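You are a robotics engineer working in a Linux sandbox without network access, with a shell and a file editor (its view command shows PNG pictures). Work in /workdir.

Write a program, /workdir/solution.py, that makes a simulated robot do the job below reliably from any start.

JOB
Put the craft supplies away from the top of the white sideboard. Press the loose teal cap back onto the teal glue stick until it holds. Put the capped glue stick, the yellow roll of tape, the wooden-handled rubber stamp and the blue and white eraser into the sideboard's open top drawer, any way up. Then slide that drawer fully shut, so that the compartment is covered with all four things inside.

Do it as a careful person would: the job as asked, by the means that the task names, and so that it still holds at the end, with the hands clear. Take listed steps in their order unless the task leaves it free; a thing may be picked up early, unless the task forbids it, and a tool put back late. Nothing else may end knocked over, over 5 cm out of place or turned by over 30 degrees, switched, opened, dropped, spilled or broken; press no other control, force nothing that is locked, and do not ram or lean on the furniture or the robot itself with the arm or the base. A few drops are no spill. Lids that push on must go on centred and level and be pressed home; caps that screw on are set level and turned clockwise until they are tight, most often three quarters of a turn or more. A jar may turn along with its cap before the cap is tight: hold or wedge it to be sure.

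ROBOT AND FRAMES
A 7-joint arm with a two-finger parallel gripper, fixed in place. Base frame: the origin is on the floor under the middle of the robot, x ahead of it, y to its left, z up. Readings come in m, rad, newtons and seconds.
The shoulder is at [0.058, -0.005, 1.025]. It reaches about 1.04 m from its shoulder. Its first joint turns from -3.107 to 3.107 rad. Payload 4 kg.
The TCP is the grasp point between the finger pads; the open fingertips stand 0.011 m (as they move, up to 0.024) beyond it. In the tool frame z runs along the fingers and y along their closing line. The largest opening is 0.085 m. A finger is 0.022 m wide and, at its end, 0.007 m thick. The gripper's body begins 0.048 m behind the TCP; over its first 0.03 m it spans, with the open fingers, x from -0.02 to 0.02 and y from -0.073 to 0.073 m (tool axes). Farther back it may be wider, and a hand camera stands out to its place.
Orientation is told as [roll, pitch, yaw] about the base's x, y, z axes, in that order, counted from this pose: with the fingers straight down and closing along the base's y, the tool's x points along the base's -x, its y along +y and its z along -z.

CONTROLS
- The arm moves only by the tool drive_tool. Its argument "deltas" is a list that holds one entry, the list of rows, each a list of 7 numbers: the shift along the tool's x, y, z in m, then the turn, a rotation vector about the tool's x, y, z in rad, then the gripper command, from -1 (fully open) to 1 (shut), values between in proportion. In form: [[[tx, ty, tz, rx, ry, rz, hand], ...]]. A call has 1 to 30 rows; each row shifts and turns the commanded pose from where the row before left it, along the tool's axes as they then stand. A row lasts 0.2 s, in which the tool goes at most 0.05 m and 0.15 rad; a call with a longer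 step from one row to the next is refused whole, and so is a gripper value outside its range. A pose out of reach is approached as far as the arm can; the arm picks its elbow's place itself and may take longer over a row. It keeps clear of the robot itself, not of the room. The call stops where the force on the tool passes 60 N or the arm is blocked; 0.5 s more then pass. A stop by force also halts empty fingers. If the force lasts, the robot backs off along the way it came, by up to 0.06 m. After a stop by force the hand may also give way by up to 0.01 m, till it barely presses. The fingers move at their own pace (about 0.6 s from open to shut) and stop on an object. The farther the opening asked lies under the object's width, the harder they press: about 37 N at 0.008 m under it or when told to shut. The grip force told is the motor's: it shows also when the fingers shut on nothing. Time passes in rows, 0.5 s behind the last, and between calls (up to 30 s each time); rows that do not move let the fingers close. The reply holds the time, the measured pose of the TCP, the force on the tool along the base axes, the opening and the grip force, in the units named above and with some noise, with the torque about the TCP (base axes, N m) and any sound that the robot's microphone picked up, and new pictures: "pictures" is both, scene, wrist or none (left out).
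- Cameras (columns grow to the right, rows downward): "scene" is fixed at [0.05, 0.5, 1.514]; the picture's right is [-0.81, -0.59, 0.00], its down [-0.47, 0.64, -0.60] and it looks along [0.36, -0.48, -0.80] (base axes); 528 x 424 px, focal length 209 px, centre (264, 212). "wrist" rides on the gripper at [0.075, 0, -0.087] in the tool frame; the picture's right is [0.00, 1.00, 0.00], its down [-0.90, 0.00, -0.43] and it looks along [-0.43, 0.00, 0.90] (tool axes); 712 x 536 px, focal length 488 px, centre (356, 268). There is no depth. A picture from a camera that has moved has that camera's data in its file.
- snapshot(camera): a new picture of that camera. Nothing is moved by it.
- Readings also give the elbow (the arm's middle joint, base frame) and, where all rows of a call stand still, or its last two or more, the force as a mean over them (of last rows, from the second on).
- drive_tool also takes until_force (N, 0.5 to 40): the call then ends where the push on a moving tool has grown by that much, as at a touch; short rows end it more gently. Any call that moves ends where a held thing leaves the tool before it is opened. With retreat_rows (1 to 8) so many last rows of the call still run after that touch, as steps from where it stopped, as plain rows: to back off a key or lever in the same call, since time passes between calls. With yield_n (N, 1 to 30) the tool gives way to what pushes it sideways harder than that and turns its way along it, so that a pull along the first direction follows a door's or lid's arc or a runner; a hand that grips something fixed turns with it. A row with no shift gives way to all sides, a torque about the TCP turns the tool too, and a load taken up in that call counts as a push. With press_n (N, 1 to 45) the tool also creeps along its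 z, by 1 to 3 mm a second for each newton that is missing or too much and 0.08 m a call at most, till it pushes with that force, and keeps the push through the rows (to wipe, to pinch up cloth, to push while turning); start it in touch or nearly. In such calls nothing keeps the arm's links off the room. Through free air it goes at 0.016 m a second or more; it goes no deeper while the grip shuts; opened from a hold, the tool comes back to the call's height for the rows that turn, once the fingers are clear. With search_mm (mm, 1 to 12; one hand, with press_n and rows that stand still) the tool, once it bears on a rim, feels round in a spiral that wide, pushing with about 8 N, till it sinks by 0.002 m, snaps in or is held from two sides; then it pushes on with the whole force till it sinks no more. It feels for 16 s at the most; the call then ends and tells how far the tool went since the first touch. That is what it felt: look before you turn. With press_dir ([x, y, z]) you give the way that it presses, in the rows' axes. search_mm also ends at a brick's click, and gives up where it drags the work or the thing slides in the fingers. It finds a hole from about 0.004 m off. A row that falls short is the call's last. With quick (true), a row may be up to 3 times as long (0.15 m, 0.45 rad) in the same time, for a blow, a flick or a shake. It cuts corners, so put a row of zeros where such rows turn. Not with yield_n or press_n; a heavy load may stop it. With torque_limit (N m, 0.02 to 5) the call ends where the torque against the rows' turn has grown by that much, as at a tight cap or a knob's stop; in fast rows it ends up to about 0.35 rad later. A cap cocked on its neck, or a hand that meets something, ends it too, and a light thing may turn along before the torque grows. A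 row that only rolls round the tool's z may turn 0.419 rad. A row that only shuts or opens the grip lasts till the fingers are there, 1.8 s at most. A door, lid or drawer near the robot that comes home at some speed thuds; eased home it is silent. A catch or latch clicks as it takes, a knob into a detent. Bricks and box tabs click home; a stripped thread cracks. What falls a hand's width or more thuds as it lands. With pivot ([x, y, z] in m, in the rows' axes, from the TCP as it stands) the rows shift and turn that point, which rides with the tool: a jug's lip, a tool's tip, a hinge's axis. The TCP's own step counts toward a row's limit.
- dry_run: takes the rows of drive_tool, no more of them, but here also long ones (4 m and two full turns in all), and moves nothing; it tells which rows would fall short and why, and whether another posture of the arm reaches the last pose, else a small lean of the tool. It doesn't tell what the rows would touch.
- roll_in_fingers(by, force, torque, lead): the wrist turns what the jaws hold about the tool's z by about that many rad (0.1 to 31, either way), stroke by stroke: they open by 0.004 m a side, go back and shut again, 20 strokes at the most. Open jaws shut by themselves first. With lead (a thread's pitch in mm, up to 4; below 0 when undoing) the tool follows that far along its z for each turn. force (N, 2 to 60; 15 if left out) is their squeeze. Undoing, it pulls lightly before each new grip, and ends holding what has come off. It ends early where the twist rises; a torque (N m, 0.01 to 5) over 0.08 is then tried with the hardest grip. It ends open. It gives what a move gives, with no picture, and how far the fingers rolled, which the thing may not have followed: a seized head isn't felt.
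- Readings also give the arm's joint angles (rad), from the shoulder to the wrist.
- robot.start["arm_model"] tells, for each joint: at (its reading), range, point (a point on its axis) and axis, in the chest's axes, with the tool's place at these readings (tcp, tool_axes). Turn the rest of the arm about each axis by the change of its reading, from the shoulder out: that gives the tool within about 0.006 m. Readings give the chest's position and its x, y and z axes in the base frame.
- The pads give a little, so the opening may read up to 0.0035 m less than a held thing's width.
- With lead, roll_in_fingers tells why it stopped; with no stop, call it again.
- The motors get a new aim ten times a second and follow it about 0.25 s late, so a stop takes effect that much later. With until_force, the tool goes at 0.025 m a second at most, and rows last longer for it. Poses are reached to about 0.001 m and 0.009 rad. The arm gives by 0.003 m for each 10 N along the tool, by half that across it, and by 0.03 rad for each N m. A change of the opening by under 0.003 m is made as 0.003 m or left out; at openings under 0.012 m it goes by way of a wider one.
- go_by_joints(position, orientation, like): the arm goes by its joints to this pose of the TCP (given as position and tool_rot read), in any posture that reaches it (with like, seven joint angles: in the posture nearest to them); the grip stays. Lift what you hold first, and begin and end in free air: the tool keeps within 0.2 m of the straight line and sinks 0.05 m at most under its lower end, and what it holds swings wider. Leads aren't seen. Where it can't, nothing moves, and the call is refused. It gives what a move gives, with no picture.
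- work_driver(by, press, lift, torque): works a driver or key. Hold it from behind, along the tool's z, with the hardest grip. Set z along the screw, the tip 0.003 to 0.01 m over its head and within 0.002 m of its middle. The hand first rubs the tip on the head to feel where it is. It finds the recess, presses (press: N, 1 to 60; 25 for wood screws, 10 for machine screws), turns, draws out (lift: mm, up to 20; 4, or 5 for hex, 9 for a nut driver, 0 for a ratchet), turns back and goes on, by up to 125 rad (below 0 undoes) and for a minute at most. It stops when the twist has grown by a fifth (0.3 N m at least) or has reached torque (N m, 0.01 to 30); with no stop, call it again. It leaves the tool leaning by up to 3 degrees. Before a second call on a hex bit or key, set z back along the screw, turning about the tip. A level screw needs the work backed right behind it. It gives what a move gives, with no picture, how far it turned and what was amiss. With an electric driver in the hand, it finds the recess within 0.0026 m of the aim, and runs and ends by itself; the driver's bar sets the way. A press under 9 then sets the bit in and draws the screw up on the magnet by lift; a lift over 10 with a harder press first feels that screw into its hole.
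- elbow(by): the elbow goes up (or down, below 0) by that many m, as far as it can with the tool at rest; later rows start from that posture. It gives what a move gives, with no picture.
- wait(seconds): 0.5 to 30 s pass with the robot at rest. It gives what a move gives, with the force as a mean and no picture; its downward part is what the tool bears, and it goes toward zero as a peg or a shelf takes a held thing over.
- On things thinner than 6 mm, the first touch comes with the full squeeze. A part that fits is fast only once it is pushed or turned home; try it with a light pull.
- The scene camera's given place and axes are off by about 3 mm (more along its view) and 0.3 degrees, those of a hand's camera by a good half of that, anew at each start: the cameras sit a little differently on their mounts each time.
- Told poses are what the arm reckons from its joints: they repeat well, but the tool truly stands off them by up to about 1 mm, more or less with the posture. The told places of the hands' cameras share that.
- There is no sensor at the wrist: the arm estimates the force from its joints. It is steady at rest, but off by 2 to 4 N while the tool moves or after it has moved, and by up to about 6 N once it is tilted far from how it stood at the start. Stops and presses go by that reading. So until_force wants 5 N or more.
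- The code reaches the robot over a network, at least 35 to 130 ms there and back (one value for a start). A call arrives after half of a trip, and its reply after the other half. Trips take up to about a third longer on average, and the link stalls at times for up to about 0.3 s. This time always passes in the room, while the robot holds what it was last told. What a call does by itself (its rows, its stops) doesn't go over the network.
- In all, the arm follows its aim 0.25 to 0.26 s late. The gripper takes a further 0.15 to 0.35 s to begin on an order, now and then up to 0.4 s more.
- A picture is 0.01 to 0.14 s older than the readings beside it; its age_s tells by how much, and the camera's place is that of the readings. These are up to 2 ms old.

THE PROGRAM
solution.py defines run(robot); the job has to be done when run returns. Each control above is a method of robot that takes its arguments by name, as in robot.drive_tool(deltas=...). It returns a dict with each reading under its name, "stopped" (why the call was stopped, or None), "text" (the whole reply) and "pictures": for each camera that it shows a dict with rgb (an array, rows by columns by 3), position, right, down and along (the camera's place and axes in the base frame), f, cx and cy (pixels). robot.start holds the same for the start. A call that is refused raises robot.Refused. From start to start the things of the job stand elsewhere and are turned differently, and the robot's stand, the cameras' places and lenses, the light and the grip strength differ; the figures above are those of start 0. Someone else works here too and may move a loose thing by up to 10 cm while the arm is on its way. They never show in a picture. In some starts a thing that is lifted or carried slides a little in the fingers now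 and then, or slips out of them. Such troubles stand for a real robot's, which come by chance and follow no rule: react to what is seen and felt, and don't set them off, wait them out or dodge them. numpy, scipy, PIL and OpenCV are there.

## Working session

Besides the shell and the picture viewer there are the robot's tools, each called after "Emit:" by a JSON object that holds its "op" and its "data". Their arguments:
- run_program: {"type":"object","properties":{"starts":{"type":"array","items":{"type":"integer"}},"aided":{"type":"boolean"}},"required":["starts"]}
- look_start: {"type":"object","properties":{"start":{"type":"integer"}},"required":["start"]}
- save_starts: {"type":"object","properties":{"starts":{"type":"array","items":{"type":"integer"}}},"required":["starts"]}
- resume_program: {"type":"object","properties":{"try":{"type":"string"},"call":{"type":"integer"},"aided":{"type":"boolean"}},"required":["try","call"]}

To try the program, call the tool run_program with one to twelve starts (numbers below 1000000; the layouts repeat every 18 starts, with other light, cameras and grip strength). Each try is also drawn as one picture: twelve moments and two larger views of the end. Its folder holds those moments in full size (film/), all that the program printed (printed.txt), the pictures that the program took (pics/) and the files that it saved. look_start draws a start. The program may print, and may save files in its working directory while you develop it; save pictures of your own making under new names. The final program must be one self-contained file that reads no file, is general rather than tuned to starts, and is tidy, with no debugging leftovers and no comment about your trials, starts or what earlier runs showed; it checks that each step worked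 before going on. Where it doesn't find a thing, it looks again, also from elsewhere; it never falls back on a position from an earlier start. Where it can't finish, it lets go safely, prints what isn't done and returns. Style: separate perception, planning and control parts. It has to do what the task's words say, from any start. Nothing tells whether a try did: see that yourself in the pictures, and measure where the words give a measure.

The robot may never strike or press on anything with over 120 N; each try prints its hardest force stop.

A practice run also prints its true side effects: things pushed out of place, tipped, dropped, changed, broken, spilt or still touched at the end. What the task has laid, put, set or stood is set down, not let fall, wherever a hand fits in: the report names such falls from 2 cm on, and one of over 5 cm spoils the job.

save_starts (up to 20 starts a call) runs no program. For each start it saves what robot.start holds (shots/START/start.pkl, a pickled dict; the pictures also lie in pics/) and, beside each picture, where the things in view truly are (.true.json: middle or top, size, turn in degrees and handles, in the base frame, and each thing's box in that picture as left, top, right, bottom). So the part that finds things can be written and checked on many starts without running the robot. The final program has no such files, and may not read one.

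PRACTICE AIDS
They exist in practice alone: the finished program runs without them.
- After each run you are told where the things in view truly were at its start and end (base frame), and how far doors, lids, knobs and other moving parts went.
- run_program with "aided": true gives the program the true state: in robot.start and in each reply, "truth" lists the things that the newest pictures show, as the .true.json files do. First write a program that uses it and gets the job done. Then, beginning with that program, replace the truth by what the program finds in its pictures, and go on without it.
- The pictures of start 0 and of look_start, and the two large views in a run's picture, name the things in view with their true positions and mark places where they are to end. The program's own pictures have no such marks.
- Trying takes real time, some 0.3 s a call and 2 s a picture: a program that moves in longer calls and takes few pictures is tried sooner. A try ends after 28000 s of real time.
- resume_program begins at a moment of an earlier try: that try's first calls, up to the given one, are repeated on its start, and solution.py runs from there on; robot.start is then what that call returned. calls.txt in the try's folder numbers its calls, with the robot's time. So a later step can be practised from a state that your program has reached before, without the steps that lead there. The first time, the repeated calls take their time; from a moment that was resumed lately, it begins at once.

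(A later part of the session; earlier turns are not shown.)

```bash
cd /workdir && cat src/d_board.py src/e_find.py src/f_rims.py
```

```text
def climb(score, start, steps, rounds=200):
    """Local maximum of a score, as (score, place)."""
    start = np.asarray(start, float)
    found = minimize(lambda x: -score(start + x * steps), np.zeros(len(start)), method="Nelder-Mead",
                     options={"initial_simplex": np.vstack([np.zeros(len(start)), np.eye(len(start))]),
                              "xatol": 0.03, "fatol": 1.0, "maxfev": rounds})
    return -found.fun, start + found.x * steps


def rays_hit_box(origins, rays, low, high):
    near, far = (np.float32(low) - origins) / rays, (np.float32(high) - origins) / rays
    return np.maximum(np.minimum(near, far).max(1), 0) < np.maximum(near, far).min(1)


def outline_score(views, spacing):
    """Scores a sideboard by how its outline parts white furniture and walls from the wooden floor."""
    origins, rays, shares = [], [], []
    for view in views:
        step = round(spacing * view.size[0] / 528)
        wood = ramp(view.chroma[..., 0] - view.chroma[..., 1], 0.15, 0.35)
        white = (1 - wood) * ramp(view.light, 0.2, 0.37)
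        share = cv2.blur(np.dstack([wood, white]) * view.clear[..., None], (step, step))
        pixels = np.mgrid[step // 2:view.size[0]:step, step // 2:view.size[1]:step].reshape(2, -1).T
        pixels = pixels[view.rays(pixels)[:, 2] < -0.05]
        origins.append(np.tile(view.camera.p, (len(pixels), 1)))
        rays.append(view.rays(pixels))
        shares.append(share[pixels[:, 1], pixels[:, 0]])
    origins, rays = np.vstack(origins).astype(np.float32), np.vstack(rays).astype(np.float32)
    wood, white = np.vstack(shares).T

    def score(numbers):
        board = Sideboard.at(*numbers)
        axes = board.frame.R.astype(np.float32)
        eye, ray = (origins - board.frame.p.astype(np.float32)) @ axes, rays @ axes + np.float32(1e-9)
        body = rays_hit_box(eye, ray, (board.FACE, -board.HALF_LENGTH, 0),
                            (board.DEPTH, board.HALF_LENGTH, board.TOP))
        drawer = rays_hit_box(eye, ray, (board.panel, -0.235, board.PANEL_FOOT), (0.1, 0.235, 0.77))
        on_floor = eye - ray * (eye[:, 2:] / ray[:, 2:])
        on_top = eye - ray * ((eye[:, 2:] - board.TOP) / ray[:, 2:])
        top = body & (on_top[:, 0] > 0.06) & (np.abs(on_top[:, 1]) < board.HALF_LENGTH)
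        floor = ~body & ~drawer & (on_floor[:, 0] < board.DEPTH) & (on_floor[:, 1] > board.SIDE_WALL)
        return -float(np.where(floor, white, np.where(top, 0.3, 1.0) * wood).mean())
    return score


def guess_sideboard(views):
    """Rough places of the sideboard, the likeliest first."""
    grid = list(itertools.product(np.radians(np.arange(-120, 121, 10)), (-0.5, -0.6, -0.7, -0.8),
                                  np.arange(-0.6, 0.61, 0.1), [0.25]))
    grid.sort(key=outline_score(views, 18), reverse=True)
    score = outline_score(views, 9)
    found = [climb(score, start, np.array([0.08, 0.05, 0.06, 0.05]), 150) for start in grid[:5]]
    return [Sideboard.at(*numbers) for _, numbers in sorted(found, key=lambda pair: -pair[0])]


def mean_sharpness(views, edge, pose, blur):
    sharp, seen = np.hstack([view.sharpness(edge, pose, blur) for view in views])
    return float(sharp.sum() / (seen.sum() + 0.1 * len(edge[0])))


def front_edge_score(views, board, blur):
    return mean_sharpness(views, line((0, -0.6, board.TOP), (0, 0.6, board.TOP), 80), board.frame, blur)


def panel_score(views, board, blur):
    edges = [line((x, -board.HALF_PANEL, board.PANEL_TOP), (x, board.HALF_PANEL, board.PANEL_TOP), 30)
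             for x in (board.panel, board.panel + board.PANEL_THICKNESS)]
    return mean_sharpness(views, joined(*edges), board.frame, blur)


def knob_score(views, board):
    """How well the two black door knobs beside the drawer show where they should."""
    disc = np.vstack([ring(0.003, 0, 4), ring(0.008, 0, 8)])
    total = 0.0
    for knob in board.frame.outer(board.DOOR_KNOBS):
        contrasts = [0.0]
        for view in views:
            if view.shows(knob)[0]:
                inner, outer = (sample(view.light, view.project(knob + points @ view.camera.R.T))
                                for points in (disc, ring(0.026, 0, 12)))
                contrasts.append(1 - inner.mean() / (np.percentile(outer, 40) + 0.02))
        total += max(contrasts) / 2
    return total


def fit_sideboard(views, guess):
    """Settles a guess on the top's front edge, the door knobs and the drawer's front panel.
    Gives the sideboard and how plainly the weakest of the three showed."""
    def changed(board, heading=0.0, x=0.0, y=0.0, opening=0.0):
        frame = board.frame @ Pose(np.array([x, y, 0.0]), turn(2, heading))
        return Sideboard(frame, float(np.clip(board.opening + opening, 0.0, 0.36)))

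    def whole(board, blur):
        return (2 * front_edge_score(views, board, blur) + panel_score(views, board, blur)
                + knob_score(views, board))

    fronts = [changed(guess, heading, x) for heading in np.arange(-0.1, 0.101, 0.008)
              for x in np.arange(-0.07, 0.071, 0.004)]
    fronts.sort(key=lambda board: -front_edge_score(views, board, 2.0))
    choices = []
    for board in fronts[:8]:
        board = max((changed(board, y=y) for y in np.arange(-0.1, 0.101, 0.005)),
                    key=lambda other: knob_score(views, other))
        choices.append(max((changed(board, opening=more) for more in np.arange(-0.1, 0.101, 0.003)),
                           key=lambda other: panel_score(views, other, 2.0)))
    board = max(choices, key=lambda other: whole(other, 2.0))
    _, change = climb(lambda x: whole(changed(board, *x), 1.5), np.zeros(4), np.array([0.005, 0.002, 0.004, 0.002]))
    board = changed(board, *change)
    return board, min(front_edge_score(views, board, 1.5), panel_score(views, board, 1.5), knob_score(views, board))


LIKE_ENOUGH = {"teal": 0.48, "yellow": 0.58, "blue": 0.45, "wood": 0.68}
WHITE_ENDS = {ERASER: 1, OPEN_STICK: 3}     # the part that tells a thing's two ends apart


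def match(view, kind, pose):
    """Overlap of a thing's drawn colour with the colour seen around it: (overlap, share in view).
    A part of a larger patch of that colour does not count."""
    spot = pose.outer(kind.spot)
    scale = view.scale(spot)
    shrink = max(1, int(scale / 1200))
    half = int((kind.span / 2 * 1.25 + 0.008) * scale / shrink)
    origin = np.round(view.project(spot)).astype(int) - half * shrink
    first = np.maximum(-(origin // shrink), 0)
    last = np.minimum((view.size - 1 - origin) // shrink + 1, 2 * half)
    if (last <= first).any():
        return 0.0, 0.0
    drawn = np.zeros((2 * half, 2 * half), np.uint8)
    bodies = [(pose.outer(points), coloured) for points, coloured in kind.parts]
    bodies.sort(key=lambda body: -np.linalg.norm(body[0].mean(0) - view.camera.p))
    for points, coloured in bodies:
        fill_hull(drawn, (view.project(points) - origin) / shrink, int(coloured))
    rim = 2 * max(2, round(0.006 * scale / shrink)) + 1
    around = cv2.dilate(drawn, np.ones((rim, rim), np.uint8))
    inside = np.s_[first[1]:last[1], first[0]:last[0]]
    low, high = origin + first * shrink, origin + (last - 1) * shrink + 1
    window = np.s_[low[1]:high[1]:shrink, low[0]:high[0]:shrink]
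    colour, visible = view.colour(kind.colour)[window], drawn[inside] & view.clear[window]
    both, area = float((colour * visible).sum()), int(visible.sum())
    spill = float((colour * around[inside]).sum()) - both
    apart = ramp(spill / (int((around[inside] & view.clear[window]).sum()) - area + 1), 0.7, 0.25)
    return apart * both / (area + spill + 1), area / (int(drawn.sum()) + 1)


def likeness(views, kind, pose):
    """From 0 to 1: how well the views that could show the thing do show it."""
    overlaps, weights = np.array([match(view, kind, pose) for view in views]).T
    if kind is OPEN_STICK:
        sight = np.array([view.camera.p - pose.outer(kind.spot) for view in views])
        slant = np.linalg.norm(np.cross(sight, pose.R[:, 2]), axis=1) / np.linalg.norm(sight, axis=1)
        weights = weights * ramp(slant, 0.15, 0.35)     # the label pales at a grazing angle
    return float(overlaps @ weights / max(weights.sum(), 0.8))


def colour_spots(views, kind, level):
    """Places at a level over which a view has a patch of the thing's colour and about its size."""
    spots = []
    for view in views:
        scale = view.scale(view.at_level(view.centre, level)[0]) / 3
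        small = cv2.resize(view.colour(kind.colour), None, fx=1 / 3, fy=1 / 3, interpolation=cv2.INTER_AREA)
        if kind is TAPE:
            hole = 2 * int(0.022 * scale) + 1
            small = cv2.morphologyEx(small, cv2.MORPH_CLOSE, cv2.getStructuringElement(cv2.MORPH_ELLIPSE, (hole, hole)))
        width = max(0.25 * kind.span * scale, 1.0)
        patch = cv2.GaussianBlur(small, (0, 0), width) - 0.8 * cv2.GaussianBlur(small, (0, 0), 2 * width)
        reach = 2 * int(width) + 1
        rows, columns = np.nonzero((patch >= cv2.dilate(patch, np.ones((reach, reach)))) & (patch > 0.04))
        spots += [(view, np.array([column, row]) * 3 + 1.0) for row, column in zip(rows, columns)]
    return spots


def find(views, kind, level, where, others=()):
    """The best match of a kind of thing that rests at a level, or None. `where` tells which
    points count; what the other things hide or explain is left out."""
    alike = [other for other in others if other.kind.colour == kind.colour and other.middle[2] > level]
    views = [view.without(alike) for view in views]

    def thing(stance, place):
        pose = kind.resting(stance, *place, level)
        prior = bool(where(pose.outer(kind.spot))) * (0.92 if stance else 1.0)
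        return Thing(kind, pose, prior * likeness(views, kind, pose))

    def improved(best, stance, place, step):
        moves = np.diag([step, step, 1.5 * step / max(kind.span / 2, 0.02)])[:3 if kind.stances[stance][1] else 2]
        for _ in range(4):
            before = best
            for move in moves:
                for other_place in (place + move, place - move):
                    other = thing(stance, other_place)
                    if other.likeness > best.likeness:
                        best, place = other, other_place
                        break
            if best is before:
                break
        return best, stance, place

    spots, trials = colour_spots(views, kind, level), []
    for stance in range(len(kind.stances)):
        height = kind.resting(stance, 0, 0, 0, level).outer(kind.spot)[2]
        places, fresh = [], []
        for view, pixel in spots:
            point = view.at_level(pixel, height)[0]
            if where(point) and all(np.linalg.norm(point - other) > 0.008 for other in places):
                places.append(point)
                yaws = np.arange(0, kind.stances[stance][1] or 0.1, np.pi / 6)
                turned = [(thing(stance, (*point[:2], yaw)), stance, np.array([*point[:2], yaw])) for yaw in yaws]
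                fresh += sorted(turned, key=lambda trial: -trial[0].likeness)[:2]
        trials += sorted(fresh, key=lambda trial: -trial[0].likeness)[:5]
    for step, keep in ((0.006, 20), (0.0025, 6), (0.0012, 3), (0.0005, 2)):
        trials.sort(key=lambda trial: -trial[0].likeness)
        trials = [improved(*trial, step) for trial in trials[:keep]]
    if not trials:
        return None
    best, stance, place = max(trials, key=lambda trial: trial[0].likeness)
    if best.likeness < LIKE_ENOUGH[kind.colour]:
        return None
    if kind is CAP:
        return cap_stance(views, best, level)
    if kind in WHITE_ENDS and kind.stances[stance][1]:
        both_ways = [best, thing(stance, place + [0, 0, np.pi])]
        return max(both_ways, key=lambda way: white_end_score(views, way))
    return best


def white_end_score(views, thing):
    """How plainly the outline of a thing's white end shows."""
    points = thing.pose.outer(thing.kind.parts[WHITE_ENDS[thing.kind]][0])
    total = 0.0
    for view in views:
        hull = cv2.convexHull(view.project(points).astype(np.float32), returnPoints=False)[:, 0]
        sides = [(a, b) for a, b in zip(points[hull], points[np.roll(hull, 1)]) if np.linalg.norm(a - b) > 0.004]
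        if sides:
            edge = joined(*(line(a, b, int(np.linalg.norm(a - b) / 0.002)) for a, b in sides))
            total += mean_sharpness([view], edge, Pose(np.zeros(3), np.eye(3)), 1.5)
    return total


def find_all(views, kinds, level, where):
    """Those of the kinds that rest at a level. Cap and stick are both teal, so each is sought
    apart from the other, in the order that explains more."""
    def in_order(order):
        things = []
        for kind in order:
            things += filter(None, [find(views, kind, level, where, things)])
        return things

    teal = [kind for kind in kinds if kind.colour == "teal"]
    pair = max(map(in_order, itertools.permutations(teal)), key=lambda things: sum(t.likeness for t in things))
    return pair + in_order([kind for kind in kinds if kind not in teal])


class Clutter:
    """Whatever else stands on a plain surface: the cells that no view sees the surface through.
    Pictures from above tell little of heights, so all counts as low, but as tall behind `back`."""
    CELL, LOW_CELLS = 0.01, 4

    def __init__(self, views, board, low, high, things, back=np.inf):
        self.frame, self.low, self.high = board.frame, np.array(low), np.array(high)
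        shape = np.round((self.high - self.low) / self.CELL).astype(int)
        grid = np.indices((*shape[:2], self.LOW_CELLS)).reshape(3, -1).T
        cells = self.frame.outer(self.low + (grid + 0.5) * self.CELL)
        free, seen = np.zeros((2, len(cells)), bool)
        for view in views:
            pixels = view.project(cells)
            behind = self.frame.inner(view.at_level(pixels, low[2]))
            useful = view.shows(cells) & ((behind > self.low) & (behind < self.high))[:, :2].all(1)
            if low[2] < board.TOP:
                useful &= ~board.over_top(view.at_level(pixels, board.TOP), -0.01)
            free |= useful & (sample(view.without(things, 0.008).busy(), pixels) < 0.5)
            seen |= useful
        for thing in things:
            free |= thing.distance(cells) < 0.012
        filled = np.zeros(shape, bool)
        filled[..., :self.LOW_CELLS] = np.logical_and.accumulate((seen & ~free).reshape(*shape[:2], -1), axis=2)
        tall = self.low[0] + np.arange(shape[0]) * self.CELL > back
        filled[tall] = filled[tall][..., :1]
        self.gap = (distance_transform_edt(~filled) - 0.7) * self.CELL if filled.any() else np.ones(shape)

    @classmethod
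    def on_top(cls, views, board, things):
        return cls(views, board, (0.012, -0.74, board.TOP), (0.442, 0.74, board.TOP + 0.22), things, back=0.28)

    @classmethod
    def in_drawer(cls, views, board):
        return cls(views, board, (board.panel + 0.03, -0.2, board.FLOOR), (0, 0.2, board.FLOOR + 0.07), [])

    def distance(self, points):
        local = self.frame.inner(points)
        within = np.clip(local, self.low + self.CELL / 2, self.high - self.CELL / 2)
        gap = map_coordinates(self.gap, ((within - self.low) / self.CELL - 0.5).T, order=1, mode="nearest")
        return gap + np.linalg.norm(local - within, axis=1)


RIM_DEPTH_ERROR = 0.0019    # a cap's rims look a little small, and so put it too far away


def open_rims(view, rims, pose):
    """Those parts of a round thing's rims, given as (radius, height), that a view can see."""
    eye, edges = pose.inner(view.camera.p), []
    for radius, z in rims:
        points, tangents = arc(radius, z)
        free = view.shows(pose.outer(points))
        for wide, above in rims:
            if above > z:
                passing = points + (eye - points) * (above - z) / (eye[2] - z)
                free &= np.hypot(*passing[:, :2].T) > wide + 0.0003
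        edges.append((points[free], tangents[free]))
    return joined(*edges)


def fit_rims(view, rims, pose, reach):
    """Shifts an upright round thing on its level until its rims lie on the view's edges.
    Gives its pose and how plainly they show."""
    def shift(by):
        return pose.shifted([*by, 0.0])

    edge = open_rims(view, rims, pose)
    if len(edge[0]) < 30:
        return pose, 0.0
    steps = np.arange(-reach, reach + 1e-9, 0.0005)
    blur = max(1.4, round(0.0004 * view.scale(pose.outer(edge[0][-1])), 1))
    grid = itertools.product(steps, steps)
    pose = shift(max(grid, key=lambda by: view.sharpness(edge, shift(by), blur, 0.04)[0].sum()))
    edge = open_rims(view, rims, pose)
    if len(edge[0]) < 30:
        return pose, 0.0
    score, by = climb(lambda by: view.sharpness(edge, shift(by), 0.7 * blur, 0.04)[0].mean(), np.zeros(2), 0.0003)
    return shift(by), score


def stick_by_rims(view, old):
    """An upright open stick about where it was, or None. From above its label hardly shows, but its rims do."""
    if old.kind is not OPEN_STICK or not old.upright:
        return None
    pose, plainness = fit_rims(view, STICK_RIMS, old.pose, 0.008)
    return Thing(OPEN_STICK, pose, plainness) if plainness > 0.42 else None


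def neck_rim(views, near):
    """The middle of an upright open stick's neck rim, where the sight lines of close views cross.
    None if they do not show it near the pose given. The camera's own error may put it higher or lower."""
    levels = ([fit_rims(view, STICK_RIMS, near.shifted(rise * UP), 0.008) for view in views]
              for rise in np.arange(-4, 5) * 0.002)
    fits = max(levels, key=lambda level: sum(plainness for _, plainness in level))
    squares, eyes = [], [view.camera.p for view in views]
    for view, (pose, plainness) in zip(views, fits):
        if plainness < 0.33:
            return None
        ray = pose.outer([0, 0, NECK_TOP]) - view.camera.p
        squares.append(np.eye(3) - np.outer(ray, ray) / (ray @ ray))
    rim = np.linalg.solve(sum(squares), sum(square @ eye for square, eye in zip(squares, eyes)))
    apart = max(np.linalg.norm(square @ (rim - eye)) for square, eye in zip(squares, eyes))
    return rim if apart < 0.0012 and abs(rim[2] - pose.p[2] - NECK_TOP) < 0.005 else None


def cap_score(view, pose):
    """How well a view shows the cap at a pose: a plain outline, and darkness in its mouth alone."""
    pixels, normals = view.outline(pose.outer(CAP.points))
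    seen = sample(view.clear, pixels) > 0.99
    if seen.mean() < 0.5:
        return 0.0
    step = normals * max(0.0008 * view.scale(pose.p), 1.3)
    (red_out, red_in), (light_out, light_in) = ([sample(image, side[seen]) for side in (pixels + step, pixels - step)]
                                                for image in (view.chroma[..., 0], view.light))
    contrast = red_out - red_in + 0.3 * np.log((light_out + 0.05) / (light_in + 0.05))
    middle = pixels.mean(0)
    within = np.vstack([middle + share * (pixels[seen] - middle) for share in (0.25, 0.5, 0.65, 0.77, 0.87)])
    eye, rays = pose.inner(view.camera.p), view.rays(within) @ pose.R
    mouth = eye - rays * eye[2] / np.maximum(rays[:, 2:], 1e-6)
    in_mouth = ramp(np.hypot(*mouth[:, :2].T), 0.012, 0.0105) * (eye[2] < 0)
    dark = ramp(sample(view.light, within) / np.percentile(light_in, 60), 0.7, 0.45)
    return float(np.mean(contrast / (np.abs(contrast) + 0.25)) - 0.8 * np.mean(np.abs(dark - in_mouth)))


def cap_stance(views, cap, level):
    """The cap near where it was found: standing, upside down or lying, as close views from several sides show it."""
    def fit(view, axes):
        lying = abs(axes[2, 2]) < 0.5
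        middle = np.array([*cap.middle[:2], level + (CAP_RADIUS if lying else CAP_HEIGHT / 2)])

        def pose(by):
            turned = turn(2, 0.25 * np.tanh(by[2])) @ axes if lying else axes
            return Pose(middle + [*by[:2], 0] - turned @ CAP.middle, turned)
        steps = np.array([0.0012, 0.0012, 0.5][:2 + lying])
        score, by = climb(lambda by: cap_score(view, pose(by)), 0 * steps, steps)
        return score + 0.02 * axes[2, 2], pose(by)

    stances = [STANDING, turn(0, np.pi)] + [turn(2, yaw) @ ON_SIDE for yaw in np.arange(16) * np.pi / 8]
    best = max(([fit(view, axes) for view in views] for axes in stances),
               key=lambda fits: sum(score for score, _ in fits))
    return Thing(CAP, max(best, key=lambda one: one[0])[1], cap.likeness)


def fit_held_cap(views, mount, guess):
    """The cap's pose in the tool frame, from views of a camera mounted so.
    Between the pads it can slide, and swing about their closing line."""
    tools = [view.camera @ mount.inverse() for view in views]
    top = guess.outer([0, 0, CAP_HEIGHT])
    sight = (top - mount.p) / np.linalg.norm(top - mount.p)

    def placed(across, aside, along, swing=0.0):
        axes = turn(1, swing) @ guess.R
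        return Pose(top + across * np.cross(Y_LINE[0], sight) + aside * Y_LINE[0] + along * sight
                    - axes[:, 2] * CAP_HEIGHT, axes)

    def top_score(pose, blur):
        edges = [open_rims(view, CAP_RIMS[1:], tool @ pose) for view, tool in zip(views, tools)]
        return lambda by: sum(view.sharpness(edge, tool @ placed(*by), blur, 0.04)[0].mean()
                              for view, tool, edge in zip(views, tools, edges))

    def foot_score(pose):
        """How plainly the mouth's rim shows, where it stands clear of the top's."""
        rims = [CAP_RIMS[0], (CAP_RADIUS + 0.0005, CAP_RIMS[1][1])]
        edges = [open_rims(view, rims, tool @ pose) for view, tool in zip(views, tools)]
        plain = np.concatenate([view.sharpness(edge, tool @ pose, 1.0, 0.04)[0][edge[0][:, 2] == 0]
                                for view, tool, edge in zip(views, tools, edges)])
        return (plain - 0.15).sum() / (len(plain) + 10)

    grid = itertools.product(np.arange(-10, 11) * 0.0006, np.arange(-4, 5) * 0.0006, (-0.004, 0, 0.004, 0.008))
    by = max(grid, key=top_score(guess, 1.4))
    _, by = climb(top_score(placed(*by), 1.0), by, np.array([0.0003, 0.0003, 0.001]))
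    swing = max(np.arange(-24, 25) * 0.01, key=lambda swing: foot_score(placed(*by, swing)) - 0.5 * abs(swing))
    return placed(*by, swing).shifted(-RIM_DEPTH_ERROR * sight)


def settle_depth(cap, taken, mount, rim_error, doubt):
    """Pictures tell a held cap's distance less well than the height at which it was taken off the top.
    If the two differ by more than `doubt`, it has slid since, and the pictures count.
    `rim_error` is how much too high the same pictures put the stick."""
    up, sight = cap.R[:, 2], cap.p - mount.p
    higher = up @ (taken.p - cap.p) + rim_error
    return cap.shifted(higher * sight / (up @ sight)) if abs(higher) < doubt else cap
```

```bash
cd /workdir && cat src/g_plan.py
```

```text
# ======================================================================================
# Planning
# ======================================================================================

WIDE_OPEN = 0.085
HAND_LENGTH = 0.3095
WRIST_REACH, EASY_REACH = (0.27, 0.722), (0.33, 0.69)      # from the shoulder to the wrist
PITCHES = np.arange(-0.55, 0.96, 0.1)
TIP_CLEARANCE = 0.003
HEMMED_IN = 8.5     # the crowding from which a grasp leaves too thin a gap


def skin(low, high, spacing):
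    """Points on the faces of a box."""
    counts = np.ceil(np.subtract(high, low) / spacing).astype(int) + 1
    grid = np.indices(counts).reshape(3, -1).T
    grid = grid[((grid == 0) | (grid == counts - 1)).any(1)]
    return np.add(low, grid / (counts - 1) * np.subtract(high, low))


PALM = skin((-0.02, -0.02, -0.05), (0.02, 0.02, -0.048), 0.005)
PAD = np.array([(x, 0, -z) for x in np.linspace(-0.011, 0.011, 23) for z in np.linspace(0, 0.037, 38)])


def outer_points(kind):
    """Points all over the outside of a kind of thing."""
    if kind.round:
        heights = np.linspace(0, kind.high[2], 2 + int(kind.high[2] / 0.014))
        return np.vstack([ring(kind.high[0], z, 14) for z in heights])
    return np.vstack([skin(part.min(0), part.max(0), 0.011) for part, _ in kind.parts])


def hand_points(opening, held=None):
    """Points on the hand, and on a thing that it holds, in the tool frame."""
    bodies = [skin(*box, 0.014) for box in finger_boxes(opening)] + [skin(*box, 0.03) for box in HAND_BOXES]
    return np.vstack(bodies + ([held.pose.outer(outer_points(held.kind))] if held else []))


class Reach:
    """What the arm can do, judged from its shoulder."""

    def __init__(self, shoulder):
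        self.shoulder = shoulder

    def bearing(self, point):
        return float(np.arctan2(point[1] - self.shoulder[1], point[0] - self.shoulder[0]))

    def swing(self, pose):
        """How far the camera is turned from the arm's outer side."""
        return float(wrap(attitude_angles(pose.R)[0] - self.bearing(pose.p)))

    def wrist(self, pose):
        return pose.p - HAND_LENGTH * pose.R[:, 2] - self.shoulder

    def near_mast(self, pose):
        """From 0 to 1: how near the arm comes to the mast behind the shoulder's left, or to its overhanging head."""
        x, y, z = self.wrist(pose)
        return max(ramp(np.arctan2(y, x), 1.55, 1.95), ramp(np.arctan2(y, x), 1.15, 1.5) * ramp(z, 0.22, 0.32))

    def strain(self, *poses):
        """0 for easy poses, rising toward the arm's limits, infinite beyond them."""
        worst = 0.0
        for pose in poses:
            wrist = self.wrist(pose)
            stretch = np.linalg.norm(wrist)
            swing = abs(wrap(np.arctan2(pose.R[1, 0], pose.R[0, 0]) - self.bearing(pose.p)))
            if not WRIST_REACH[0] < stretch < WRIST_REACH[1] or swing > 2.3 or np.hypot(*wrist[:2]) < 0.18:
                return np.inf
            folded, stretched = ramp(stretch, np.array(EASY_REACH), np.array(WRIST_REACH))
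            worst = max(worst, 0.25 * swing ** 2 + folded + 1.5 * stretched + 2 * self.near_mast(pose))
        return worst

    def drawn_in(self, pose):
        """The pose, moved toward the shoulder on its level until it is within easy reach."""
        x, y, z = self.wrist(pose)
        share = np.sqrt(max(EASY_REACH[1] ** 2 - z ** 2, 0.01)) / np.hypot(x, y)
        return pose.shifted(min(share - 1, 0.0) * np.array([x, y, 0.0]))

    def between(self, start, goal, step, swing=None):
        """Poses along a straight line; the hand turns the way that keeps its wrist off its limit."""
        first, last = attitude_angles(start.R), attitude_angles(goal.R)
        bearing = self.bearing(start.p)
        first[0] = bearing + (self.swing(start) if swing is None else swing)
        last[0] = bearing + wrap(self.bearing(goal.p) - bearing) + self.swing(goal)
        turning = np.abs(last - first).sum() / min(3.5 * step + 0.02, 0.135)
        count = max(1, int(np.ceil(max(np.linalg.norm(goal.p - start.p) / step, turning))))
        return [Pose(start.p + (goal.p - start.p) * share, attitude(*(first + (last - first) * share)))
                for share in np.arange(1, count + 1) / count]

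    def through(self, stops, step):
        return [pose for a, b in zip(stops, stops[1:]) for pose in self.between(a, b, step)]


class Surroundings:
    """Everything that the hand has to keep clear of."""

    def __init__(self, board, clutter, things):
        self.board, self.clutter, self.things = board, clutter, things
        front, foot, (rail, rail_top) = board.panel, board.PANEL_FOOT, board.RAIL
        self.body = [((0, -board.HALF_LENGTH, board.PANEL_TOP - 0.002), (board.DEPTH, board.HALF_LENGTH, board.TOP)),
                     ((0, -board.HALF_LENGTH, 0), (board.DEPTH, -board.HALF_FLOOR, board.TOP)),
                     ((0, board.HALF_FLOOR, 0), (board.DEPTH, board.HALF_LENGTH, board.TOP))]
        self.drawer = [((front, -board.HALF_PANEL, foot), (front + 0.03, board.HALF_PANEL, board.PANEL_TOP)),
                       ((front, board.HALF_FLOOR, foot), (0, rail + 0.01, rail_top + 0.01)),
                       ((front, -rail - 0.01, foot), (0, -board.HALF_FLOOR, rail_top + 0.01))]
        # Lamps, jars and the like stand along the back of the top and at its ends, and may overhang.
        self.unseen = [((0.36, -1, 0), (1, 1, 1.1)), ((0, -1, 1.0), (1, -0.54, 1.3)), ((0, 0.4, 0), (1, 1, 1.1))]

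    def without(self, *things):
        return Surroundings(self.board, self.clutter, [thing for thing in self.things if thing not in things])

    def way_out(self, pose, points):
        """The shift that takes points of the tool frame out from under the top; zero if they are free to rise."""
        deepest = self.board.frame.inner(pose.outer(points))[:, 0].max()
        under = pose.p[2] < self.board.TOP - 0.05 and deepest > -0.012
        return -float(under) * max(deepest + 0.025, 0.045) * self.board.frame.R[:, 0]

    def way_up(self, pose, least):
        """Poses straight above one, to over the top's level and by a least rise."""
        rise = max(self.board.TOP + 0.03 - pose.p[2], least)
        return [pose.shifted(UP * height) for height in np.arange(0.002, rise + 0.02, 0.02)]

    def crowding(self, poses, points, spare=None):
        """0 where points of the tool frame keep a good gap along these poses; about 10 at a touch."""
        def closeness(distances, gap):
            return max(0.0, 1 - float(distances.min()) / gap) ** 2

        world = np.vstack([pose.outer(points) for pose in poses])
        local = self.board.frame.inner(world)
        lift = [0, 0, 0.025 if local[:, 2].min() > self.board.TOP - 0.004 else 0.0]
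        cost = 10 * max(closeness(box_distance(local + lift, *box), 0.025) for box in self.body)
        cost += sum(10 * closeness(box_distance(local, *box), 0.025) for box in self.drawer)
        cost += sum(2 * closeness(box_distance(local, *box), 0.04) for box in self.unseen)
        high = world[:, 2] > self.board.TOP + 0.055
        cost += sum(4 * closeness(clutter.distance(world) + 0.008 * high, 0.02) for clutter in self.clutter)
        for thing in self.things:
            near = world[np.abs(world - thing.middle).max(1) < 0.08]
            if thing is not spare and len(near):
                cost += 10 * closeness(thing.distance(near), 0.016)
        return cost


def cheapest(choices, more_cost, count=6):
    """The best few of (cost, choice) pairs, once a dearer, never negative cost is added."""
    best = []
    for cost, choice in sorted(choices, key=lambda pair: pair[0]):
        if cost == np.inf or len(best) == count and cost >= best[-1][0]:
            break
        best = sorted(best + [(cost + more_cost(choice), choice)], key=lambda pair: pair[0])[:count]
    return [choice for cost, choice in best if cost < np.inf]


@dataclass
class Grasp:
    pose: Pose
    width: float
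    opening: float
    hover: Pose             # from where the hand comes
    crowding: float = 0.0


def grasp_pose(point, level, yaw, pitch, grip):
    """The tool pose whose pads hold a point well without touching the surface below."""
    axes, tip = attitude(yaw, pitch), fingertip(grip.width)
    lowest = level + TIP_CLEARANCE + tip * np.cos(pitch) + 0.011 * abs(np.sin(pitch))
    height = max(point[2] + (tip - grip.depth) * np.cos(pitch), lowest)
    pad = (PAD + [0, 0, tip]) @ axes.T
    level_with = np.exp(-((pad[:, 2] + height - point[2]) / 0.002) ** 2) + 1e-12
    return Pose(np.array([*(point[:2] - level_with @ pad[:, :2] / level_with.sum()), height]), axes)


def plan_grasps(thing, reach, surroundings, purpose=lambda pose: 0.0):
    """Good ways to take a thing. `purpose` tells what a grasp costs for what is to follow."""
    choices, level = [], thing.foot
    for grip in thing.kind.grips:
        point, lines = thing.pose.outer(grip.point), grip.lines @ thing.pose.R.T
        slopes = np.abs(lines[:, 2])
        for closing in lines[slopes <= min(slopes.min() + 0.05, 0.35)]:
            for side, pitch in itertools.product((-1, 1), PITCHES):
                yaw = np.arctan2(closing[1], closing[0]) + side * np.pi / 2
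                pose = grasp_pose(point, level, yaw, pitch, grip)
                hover = pose.shifted(0.065 * UP - 0.045 * pose.R[:, 2])
                cost = grip.cost + 3 * (pitch - 0.3) ** 2 + reach.strain(pose, hover) + purpose(pose)
                choices += [(cost + tight, Grasp(pose, grip.width, min(grip.width + spare, WIDE_OPEN), hover))
                            for spare, tight in ((0.026, 0.0), (0.014, 0.6))]

    def crowding(grasp):
        points = hand_points(grasp.opening)
        outward = surroundings.way_out(grasp.pose, points)
        if outward.any():
            grasp.hover = grasp.pose.shifted(outward + 0.025 * UP)
        way = surroundings.way_up(grasp.hover, 0.0) + [grasp.hover]
        if surroundings.crowding(way, points, thing) > 9:
            return np.inf
        knock = max(0.0, 1 - thing.distance(grasp.pose.outer(PALM)).min() / 0.008)
        way += reach.between(grasp.hover, grasp.pose, 0.02)
        grasp.crowding = 10 * knock + surroundings.crowding(way, points, thing)
        return grasp.crowding if grasp.crowding < 14 else np.inf
    return cheapest(choices, crowding)


def neighbour_in_way(thing, reach, surroundings, purpose):
    """The neighbour on the top that is best set aside before a hemmed-in thing is taken, or None."""
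    def crowding(wanted, among, purpose=lambda pose: 0.0):
        grasps = plan_grasps(wanted, reach, among, purpose)
        return grasps[0].crowding if grasps else 20.0

    board, now = surroundings.board, crowding(thing, surroundings, purpose)
    near = [other for other in surroundings.things if other is not thing and board.level(other) == board.TOP
            and np.linalg.norm(other.middle - thing.middle) < 0.14]
    if now < HEMMED_IN or not near or crowding(thing, surroundings.without(*near), purpose) > now - 2:
        return None
    return min(near, key=lambda other: crowding(thing, surroundings.without(other), purpose)
               + 1.5 * crowding(other, surroundings) + 10 * np.linalg.norm(other.middle - thing.middle))


def plan_set_downs(held, width, tool, spots, reach, surroundings, tilts, purpose):
    """Good tool poses at which a held thing just rests on one of the (point, cost) spots,
    with the hand's pitch changed by one of the tilts, the first for choice."""
    _, pitch, _ = attitude_angles(tool.R)
    body, choices = held.pose.outer(held.kind.points), []
    pads = np.vstack([corners(*box) for box in finger_boxes(width)])
    for yaw, tilt in itertools.product(np.arange(24) * np.pi / 12, tilts):
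        if PITCHES[0] - 0.05 <= pitch + tilt <= PITCHES[-1] + 0.05:
            axes = attitude(yaw, pitch + tilt)
            under = axes @ held.middle
            under[2] = min((body @ axes[2]).min(), (pads @ axes[2]).min())
            for point, cost in spots:
                pose = Pose(point - under, axes)
                choices.append((cost + 5 * abs(tilt - tilts[0]) + reach.strain(pose) + purpose(pose), pose))
    points = hand_points(min(width + 0.02, WIDE_OPEN), held)

    def crowding(pose):
        way = surroundings.way_up(pose, 0.06)
        return surroundings.crowding(way, points) + reach.strain(way[-1]) - min(reach.strain(way[-1]), 1.0)
    return cheapest(choices, crowding)


def drawer_spots(surroundings, near):
    """Places on the drawer's floor as (point, cost): its middle is best, then what is near a point,
    and not too close to what is in there already."""
    board, spots = surroundings.board, []
    side = np.clip(board.frame.inner(near)[1], -0.05, 0.05)
    inside = [thing for thing in surroundings.things if board.level(thing) == board.FLOOR]
    for x, y in itertools.product(np.arange(board.panel + 0.09, -0.03, 0.025), np.arange(-0.15, 0.151, 0.025)):
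        spot = board.frame.outer([x, y, board.FLOOR])
        company = sum(ramp(np.hypot(*(spot - thing.middle)[:2]), 0.085, 0.04) for thing in inside)
        spots.append((spot, 30 * (x - board.panel / 2 - 0.03) ** 2 + 3 * (y - side) ** 2 + company))
    return spots


def top_spots(surroundings, near, shunned=()):
    """Places on the top as (point, cost): near a point, and not too close to the edge or to the shunned things.
    What looks free behind clutter may be the plain upper face of something flat."""
    board, spots = surroundings.board, []
    for x, y in itertools.product(np.arange(0.04, 0.25, 0.03), np.arange(-0.36, 0.25, 0.03)):
        from_edge = board.frame.outer(np.linspace((0.02, y, board.TOP), (x, y, board.TOP), 24))
        spot = from_edge[-1]
        behind = any(clutter.distance(from_edge).min() < 0.018 for clutter in surroundings.clutter)
        company = sum(ramp(np.hypot(*(spot - thing.middle)[:2]), 0.14, 0.06) for thing in shunned)
        spots.append((spot, 3 * np.hypot(*(spot - near)[:2]) + 2 * ramp(x, 0.09, 0.03) + 8 * behind + 3 * company))
    return spots


def plan_route(start, goal, points, reach, surroundings, carrying):
    """Stops from start to goal: up, across and down. A held thing goes low, and over the top
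    or the drawer all the way."""
    board, routes = surroundings.board, []
    a, b = board.frame.inner([start.p, goal.p])
    level = board.FLOOR if max(a[2], b[2]) < board.TOP - 0.02 else board.TOP
    for height in np.arange(level + (0.012 if carrying else 0.06), board.TOP + 0.3, 0.02):
        first, last = (pose.shifted(UP * max(0.0, height - pose.outer(points)[:, 2].min())) for pose in (start, goal))
        stops = [start, first, last, goal]
        if carrying and (a[0] > 0.03) != (b[0] > 0.03):
            crossing = a[1] + (b[1] - a[1]) * (a[0] - 0.03) / (a[0] - b[0])
            if abs(crossing) > 0.15:
                via = board.frame.outer([0.03, np.clip(crossing, -0.15, 0.15), max(first.p[2], last.p[2])])
                stops.insert(2, Pose(via, reach.between(first, last, 1.0)[0].R))
        routes.append((6 * (height - board.TOP), stops))

    def crowding(stops):
        way = reach.through(stops[1:-1], 0.02)
        return surroundings.crowding(way, points) + min(reach.strain(*way), 20.0)
    return cheapest(routes, crowding, 1)[0]


def plan_sidesteps(start, points, reach, surroundings):
    """Poses on a level with the start that the hand gets to through free air, the easiest first."""
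    goals = [(10 * distance, start.shifted(by)) for distance in (0.06, 0.12) for by in ring(distance, 0.0, 8)]

    def crowding(goal):
        cost = surroundings.crowding(reach.between(start, goal, 0.02), points)
        return cost if cost < 3 else np.inf
    return cheapest([(cost + reach.strain(goal) + abs(reach.bearing(goal.p)), goal) for cost, goal in goals],
                    crowding, 10)


def viewpoint(target, heading, distance, pitch, mount, reach):
    """A tool pose from which the wrist camera, mounted so, looks at a point."""
    choices, yaw = [], heading + 0.5 * wrap(reach.bearing(target) - heading)
    changes = itertools.product(np.arange(-2, 5) * 0.2, np.arange(-2, 4) * 0.1, (0, -0.04))
    for more_yaw, more_pitch, more_distance in changes:
        axes = attitude(yaw + more_yaw, pitch + more_pitch)
        pose = Pose(target - axes @ (mount.R[:, 2] * (distance + more_distance) + mount.p), axes)
        strain = 30 * max(0, np.linalg.norm(reach.wrist(pose)) - EASY_REACH[1]) + reach.near_mast(pose)
        choices.append((0.3 * abs(more_yaw) + 2 * abs(more_pitch) - 4 * more_distance + strain, pose))
    return min(choices, key=lambda pair: pair[0])[1]


def plan_side_views(target, mount, reach, surroundings):
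    """Tool poses from which the wrist camera looks down at a point from the left, the right, beyond and before it."""
    bearing, points = reach.bearing(target), hand_points(WIDE_OPEN)
    axes = attitude(bearing, 0.5)
    sides = ((-0.02, 0.115), (-0.02, -0.115), (0.09, 0), (-0.11, 0))
    eyes = [target + turn(2, bearing) @ [x, y, 0.26] for x, y in sides]
    poses = [Pose(eye - axes @ mount.p, axes) for eye in eyes]
    return [pose for pose in poses if reach.strain(pose) + surroundings.crowding([pose], points) < 6]


def lookout(pose, aside, reach):
    """A pose like the given one, swung aside about the shoulder and drawn in to where the air is free."""
    offset = pose.p - reach.shoulder
    radius = np.clip(np.hypot(*offset[:2]), 0.33, 0.45 if aside else 0.55)
    bearing = np.clip(reach.bearing(pose.p) + aside, -1.7, 1.3)
    return Pose(reach.shoulder + turn(2, bearing) @ [radius, 0, offset[2]], turn(2, aside) @ pose.R)


def righting_tilts(thing, tool):
    """Changes of a holding hand's pitch, the best first, after which a round thing settles a quarter turn
    nearer to upright. Empty if it is upright or the hand cannot turn it so far."""
    axis, pitch = thing.pose.R[:, 2], attitude_angles(tool.R)[1]
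    if thing.upright or abs(axis @ tool.R[:, 1]) > 0.15:
        return []
    way = np.sign(0.2 - pitch if axis[2] < -0.7 else axis @ np.cross(UP, tool.R[:, 1]))
    topple = np.arctan2(thing.kind.high[0], thing.kind.middle[2])
    tilts = way * (np.pi / 2 - topple * np.array([0.0, 0.14, 0.28, 0.42, 0.56]))
    return [tilt for tilt in tilts if PITCHES[0] - 0.03 < pitch + tilt < PITCHES[-1] + 0.03]


def lying_cost(thing, reach):
    """What it costs to take a thing that lies so with a hand that can then stand it up."""
    x, y, z = thing.pose.R[:, 2]
    hand = Pose(thing.middle, attitude(np.arctan2(-y, -x), PITCHES[-1]))
    return 0.0 if abs(z) > 0.7 else 2 * min(reach.strain(hand), 3.0)


def level_tool(cap, yaw):
    """Tool axes that hold a cap level, given its pose in the tool frame."""
    x, y, z = cap.R[:, 2]
    return attitude(yaw, np.arcsin(x), np.arctan2(-y, -z))


def capping_cost(grasp, stick, reach):
    """What a grasp of the standing cap costs for putting it on the stick."""
    pitch = attitude_angles(grasp.R)[1]
    there = Pose(stick.pose.p + (GLUE_TOP + 0.04) * UP, attitude(reach.bearing(stick.pose.p), pitch))
    return reach.strain(there) + 6 * (pitch - 0.35) ** 2


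def plan_stick_views(stick, held, width, start, reach, surroundings):
    """Pairs of tool poses, the nearer first, that show the stick's neck from both sides. The cap is
    held level and, where there is room, just over the top, so that it could not fall far."""
    choices = []
    for swing, aside, height in itertools.product(np.arange(-5, 6) * 0.4, (0, -0.01, 0.01), (0.012, 0.03, 0.06, 0.098)):
        tool = level_tool(held.pose, reach.bearing(stick.pose.p) + swing)
        feet = (stick.pose.p + height * UP + 0.047 * np.cross(tool[:, 1], UP)
                + np.outer(aside + np.array([-1, 1]) * (0.018 + 0.27 * height), tool[:, 1]))
        pair = [Pose(foot - tool @ held.pose.p, tool) for foot in feet]
        pair.sort(key=lambda pose: np.linalg.norm(pose.p - start.p))
        over = Pose(stick.pose.p + NECK_TOP * UP - tool @ held.pose.p, tool)
        overhang = ramp(surroundings.board.frame.inner(feet)[:, 0].min(), 0.014, -0.004)
        choices.append((25 * height + 20 * abs(aside) + 2.5 * overhang + 0.2 * np.linalg.norm(tool - start.R)
                        + reach.strain(*pair, over), pair))
    points = hand_points(width, held)
    return cheapest(choices, lambda pair: surroundings.crowding(pair + [pair[1].shifted(0.04 * UP)], points))


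def plan_hooking(tool, foot, rim, allowance):
    """Legs, as (poses, gain), that seat a cap whose mouth's middle is at `foot` in the tool frame.
    The fit is tighter than the arm is exact. So the cap comes down leaning, passes the neck's rim with
    its low lip, draws the neck against that lip, and is then levelled on the way down.
    The allowance shifts all of it outward, in mm."""
    outward = np.cross(UP, tool[:, 1])

    def pose(lean, out, up):
        axes = Rotation.from_rotvec(0.25 * lean * tool[:, 1]).as_matrix() @ tool
        return Pose(rim + ((out + allowance) * outward + up * UP) / 1000 - axes @ foot, axes)

    # Steps are (share of the lean, mm outward, mm over the rim).
    legs = [([(0.4, -0.8, 18), (0.8, -0.8, 16), (1, -0.8, 14), (1, -0.8, 12)], 1.0),
            ([(1, -0.8, 10), (1, -0.8, 8.5)], 0.5),
            ([(1, -0.8, 6), (1, -1, 4.4), (1, -1.9, 4)], 0.5),
            ([(1, -2.3, 3), (1, -2.1, 1), (1, -1.4, -0.8)], 0.3),
            ([(1, 0.2, -1), (1, 2, -1.2)], 0.0),
            ([(1, 2, -2), (0.7, 2, -2.6), (0.4, 2, -3.3), (0, 1.8, -4.2)], 0.0),
            ([(0, 0.8, -5), (0, 0, -5.8)], 0.0)]
    return [([pose(*step) for step in steps], gain) for steps, gain in legs]


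def plan_pushes(board, reach):
    """Ways to push the drawer shut with the fingertips, as lists of tool poses from just before
    its front panel to home. The hand leans more as it nears the top's edge."""
    def pose(x, y, yaw, pitch):
        axes = attitude(board.heading + yaw, pitch)
        pads = np.vstack([corners(*box) for box in finger_boxes(0.0)[::3]]) @ axes.T
        front = (pads @ board.frame.R[:, 0]).max()
        return Pose(board.frame.outer([x - front, y, 0.735]) - axes[:, 2] * [0, 0, fingertip(0.0)], axes)

    choices = []
    for y, yaw, pitch in itertools.product((0, -0.05, 0.05, -0.1, 0.1, -0.16, 0.16), (0, -0.3, 0.3), (0.3, 0.2, 0.4)):
        way = [pose(board.panel - 0.02, y, yaw, pitch)]
        way += [pose(x, y, yaw, np.interp(x, (-0.24, -0.07), (pitch, 0.7)))
                for x in np.arange(board.FACE, board.panel, -0.03)[::-1]]
        choices.append((4 * abs(y) + abs(yaw) + abs(pitch - 0.3) + min(reach.strain(*way), 50.0), way))
    return cheapest(choices, lambda way: 0.0, 12)
```

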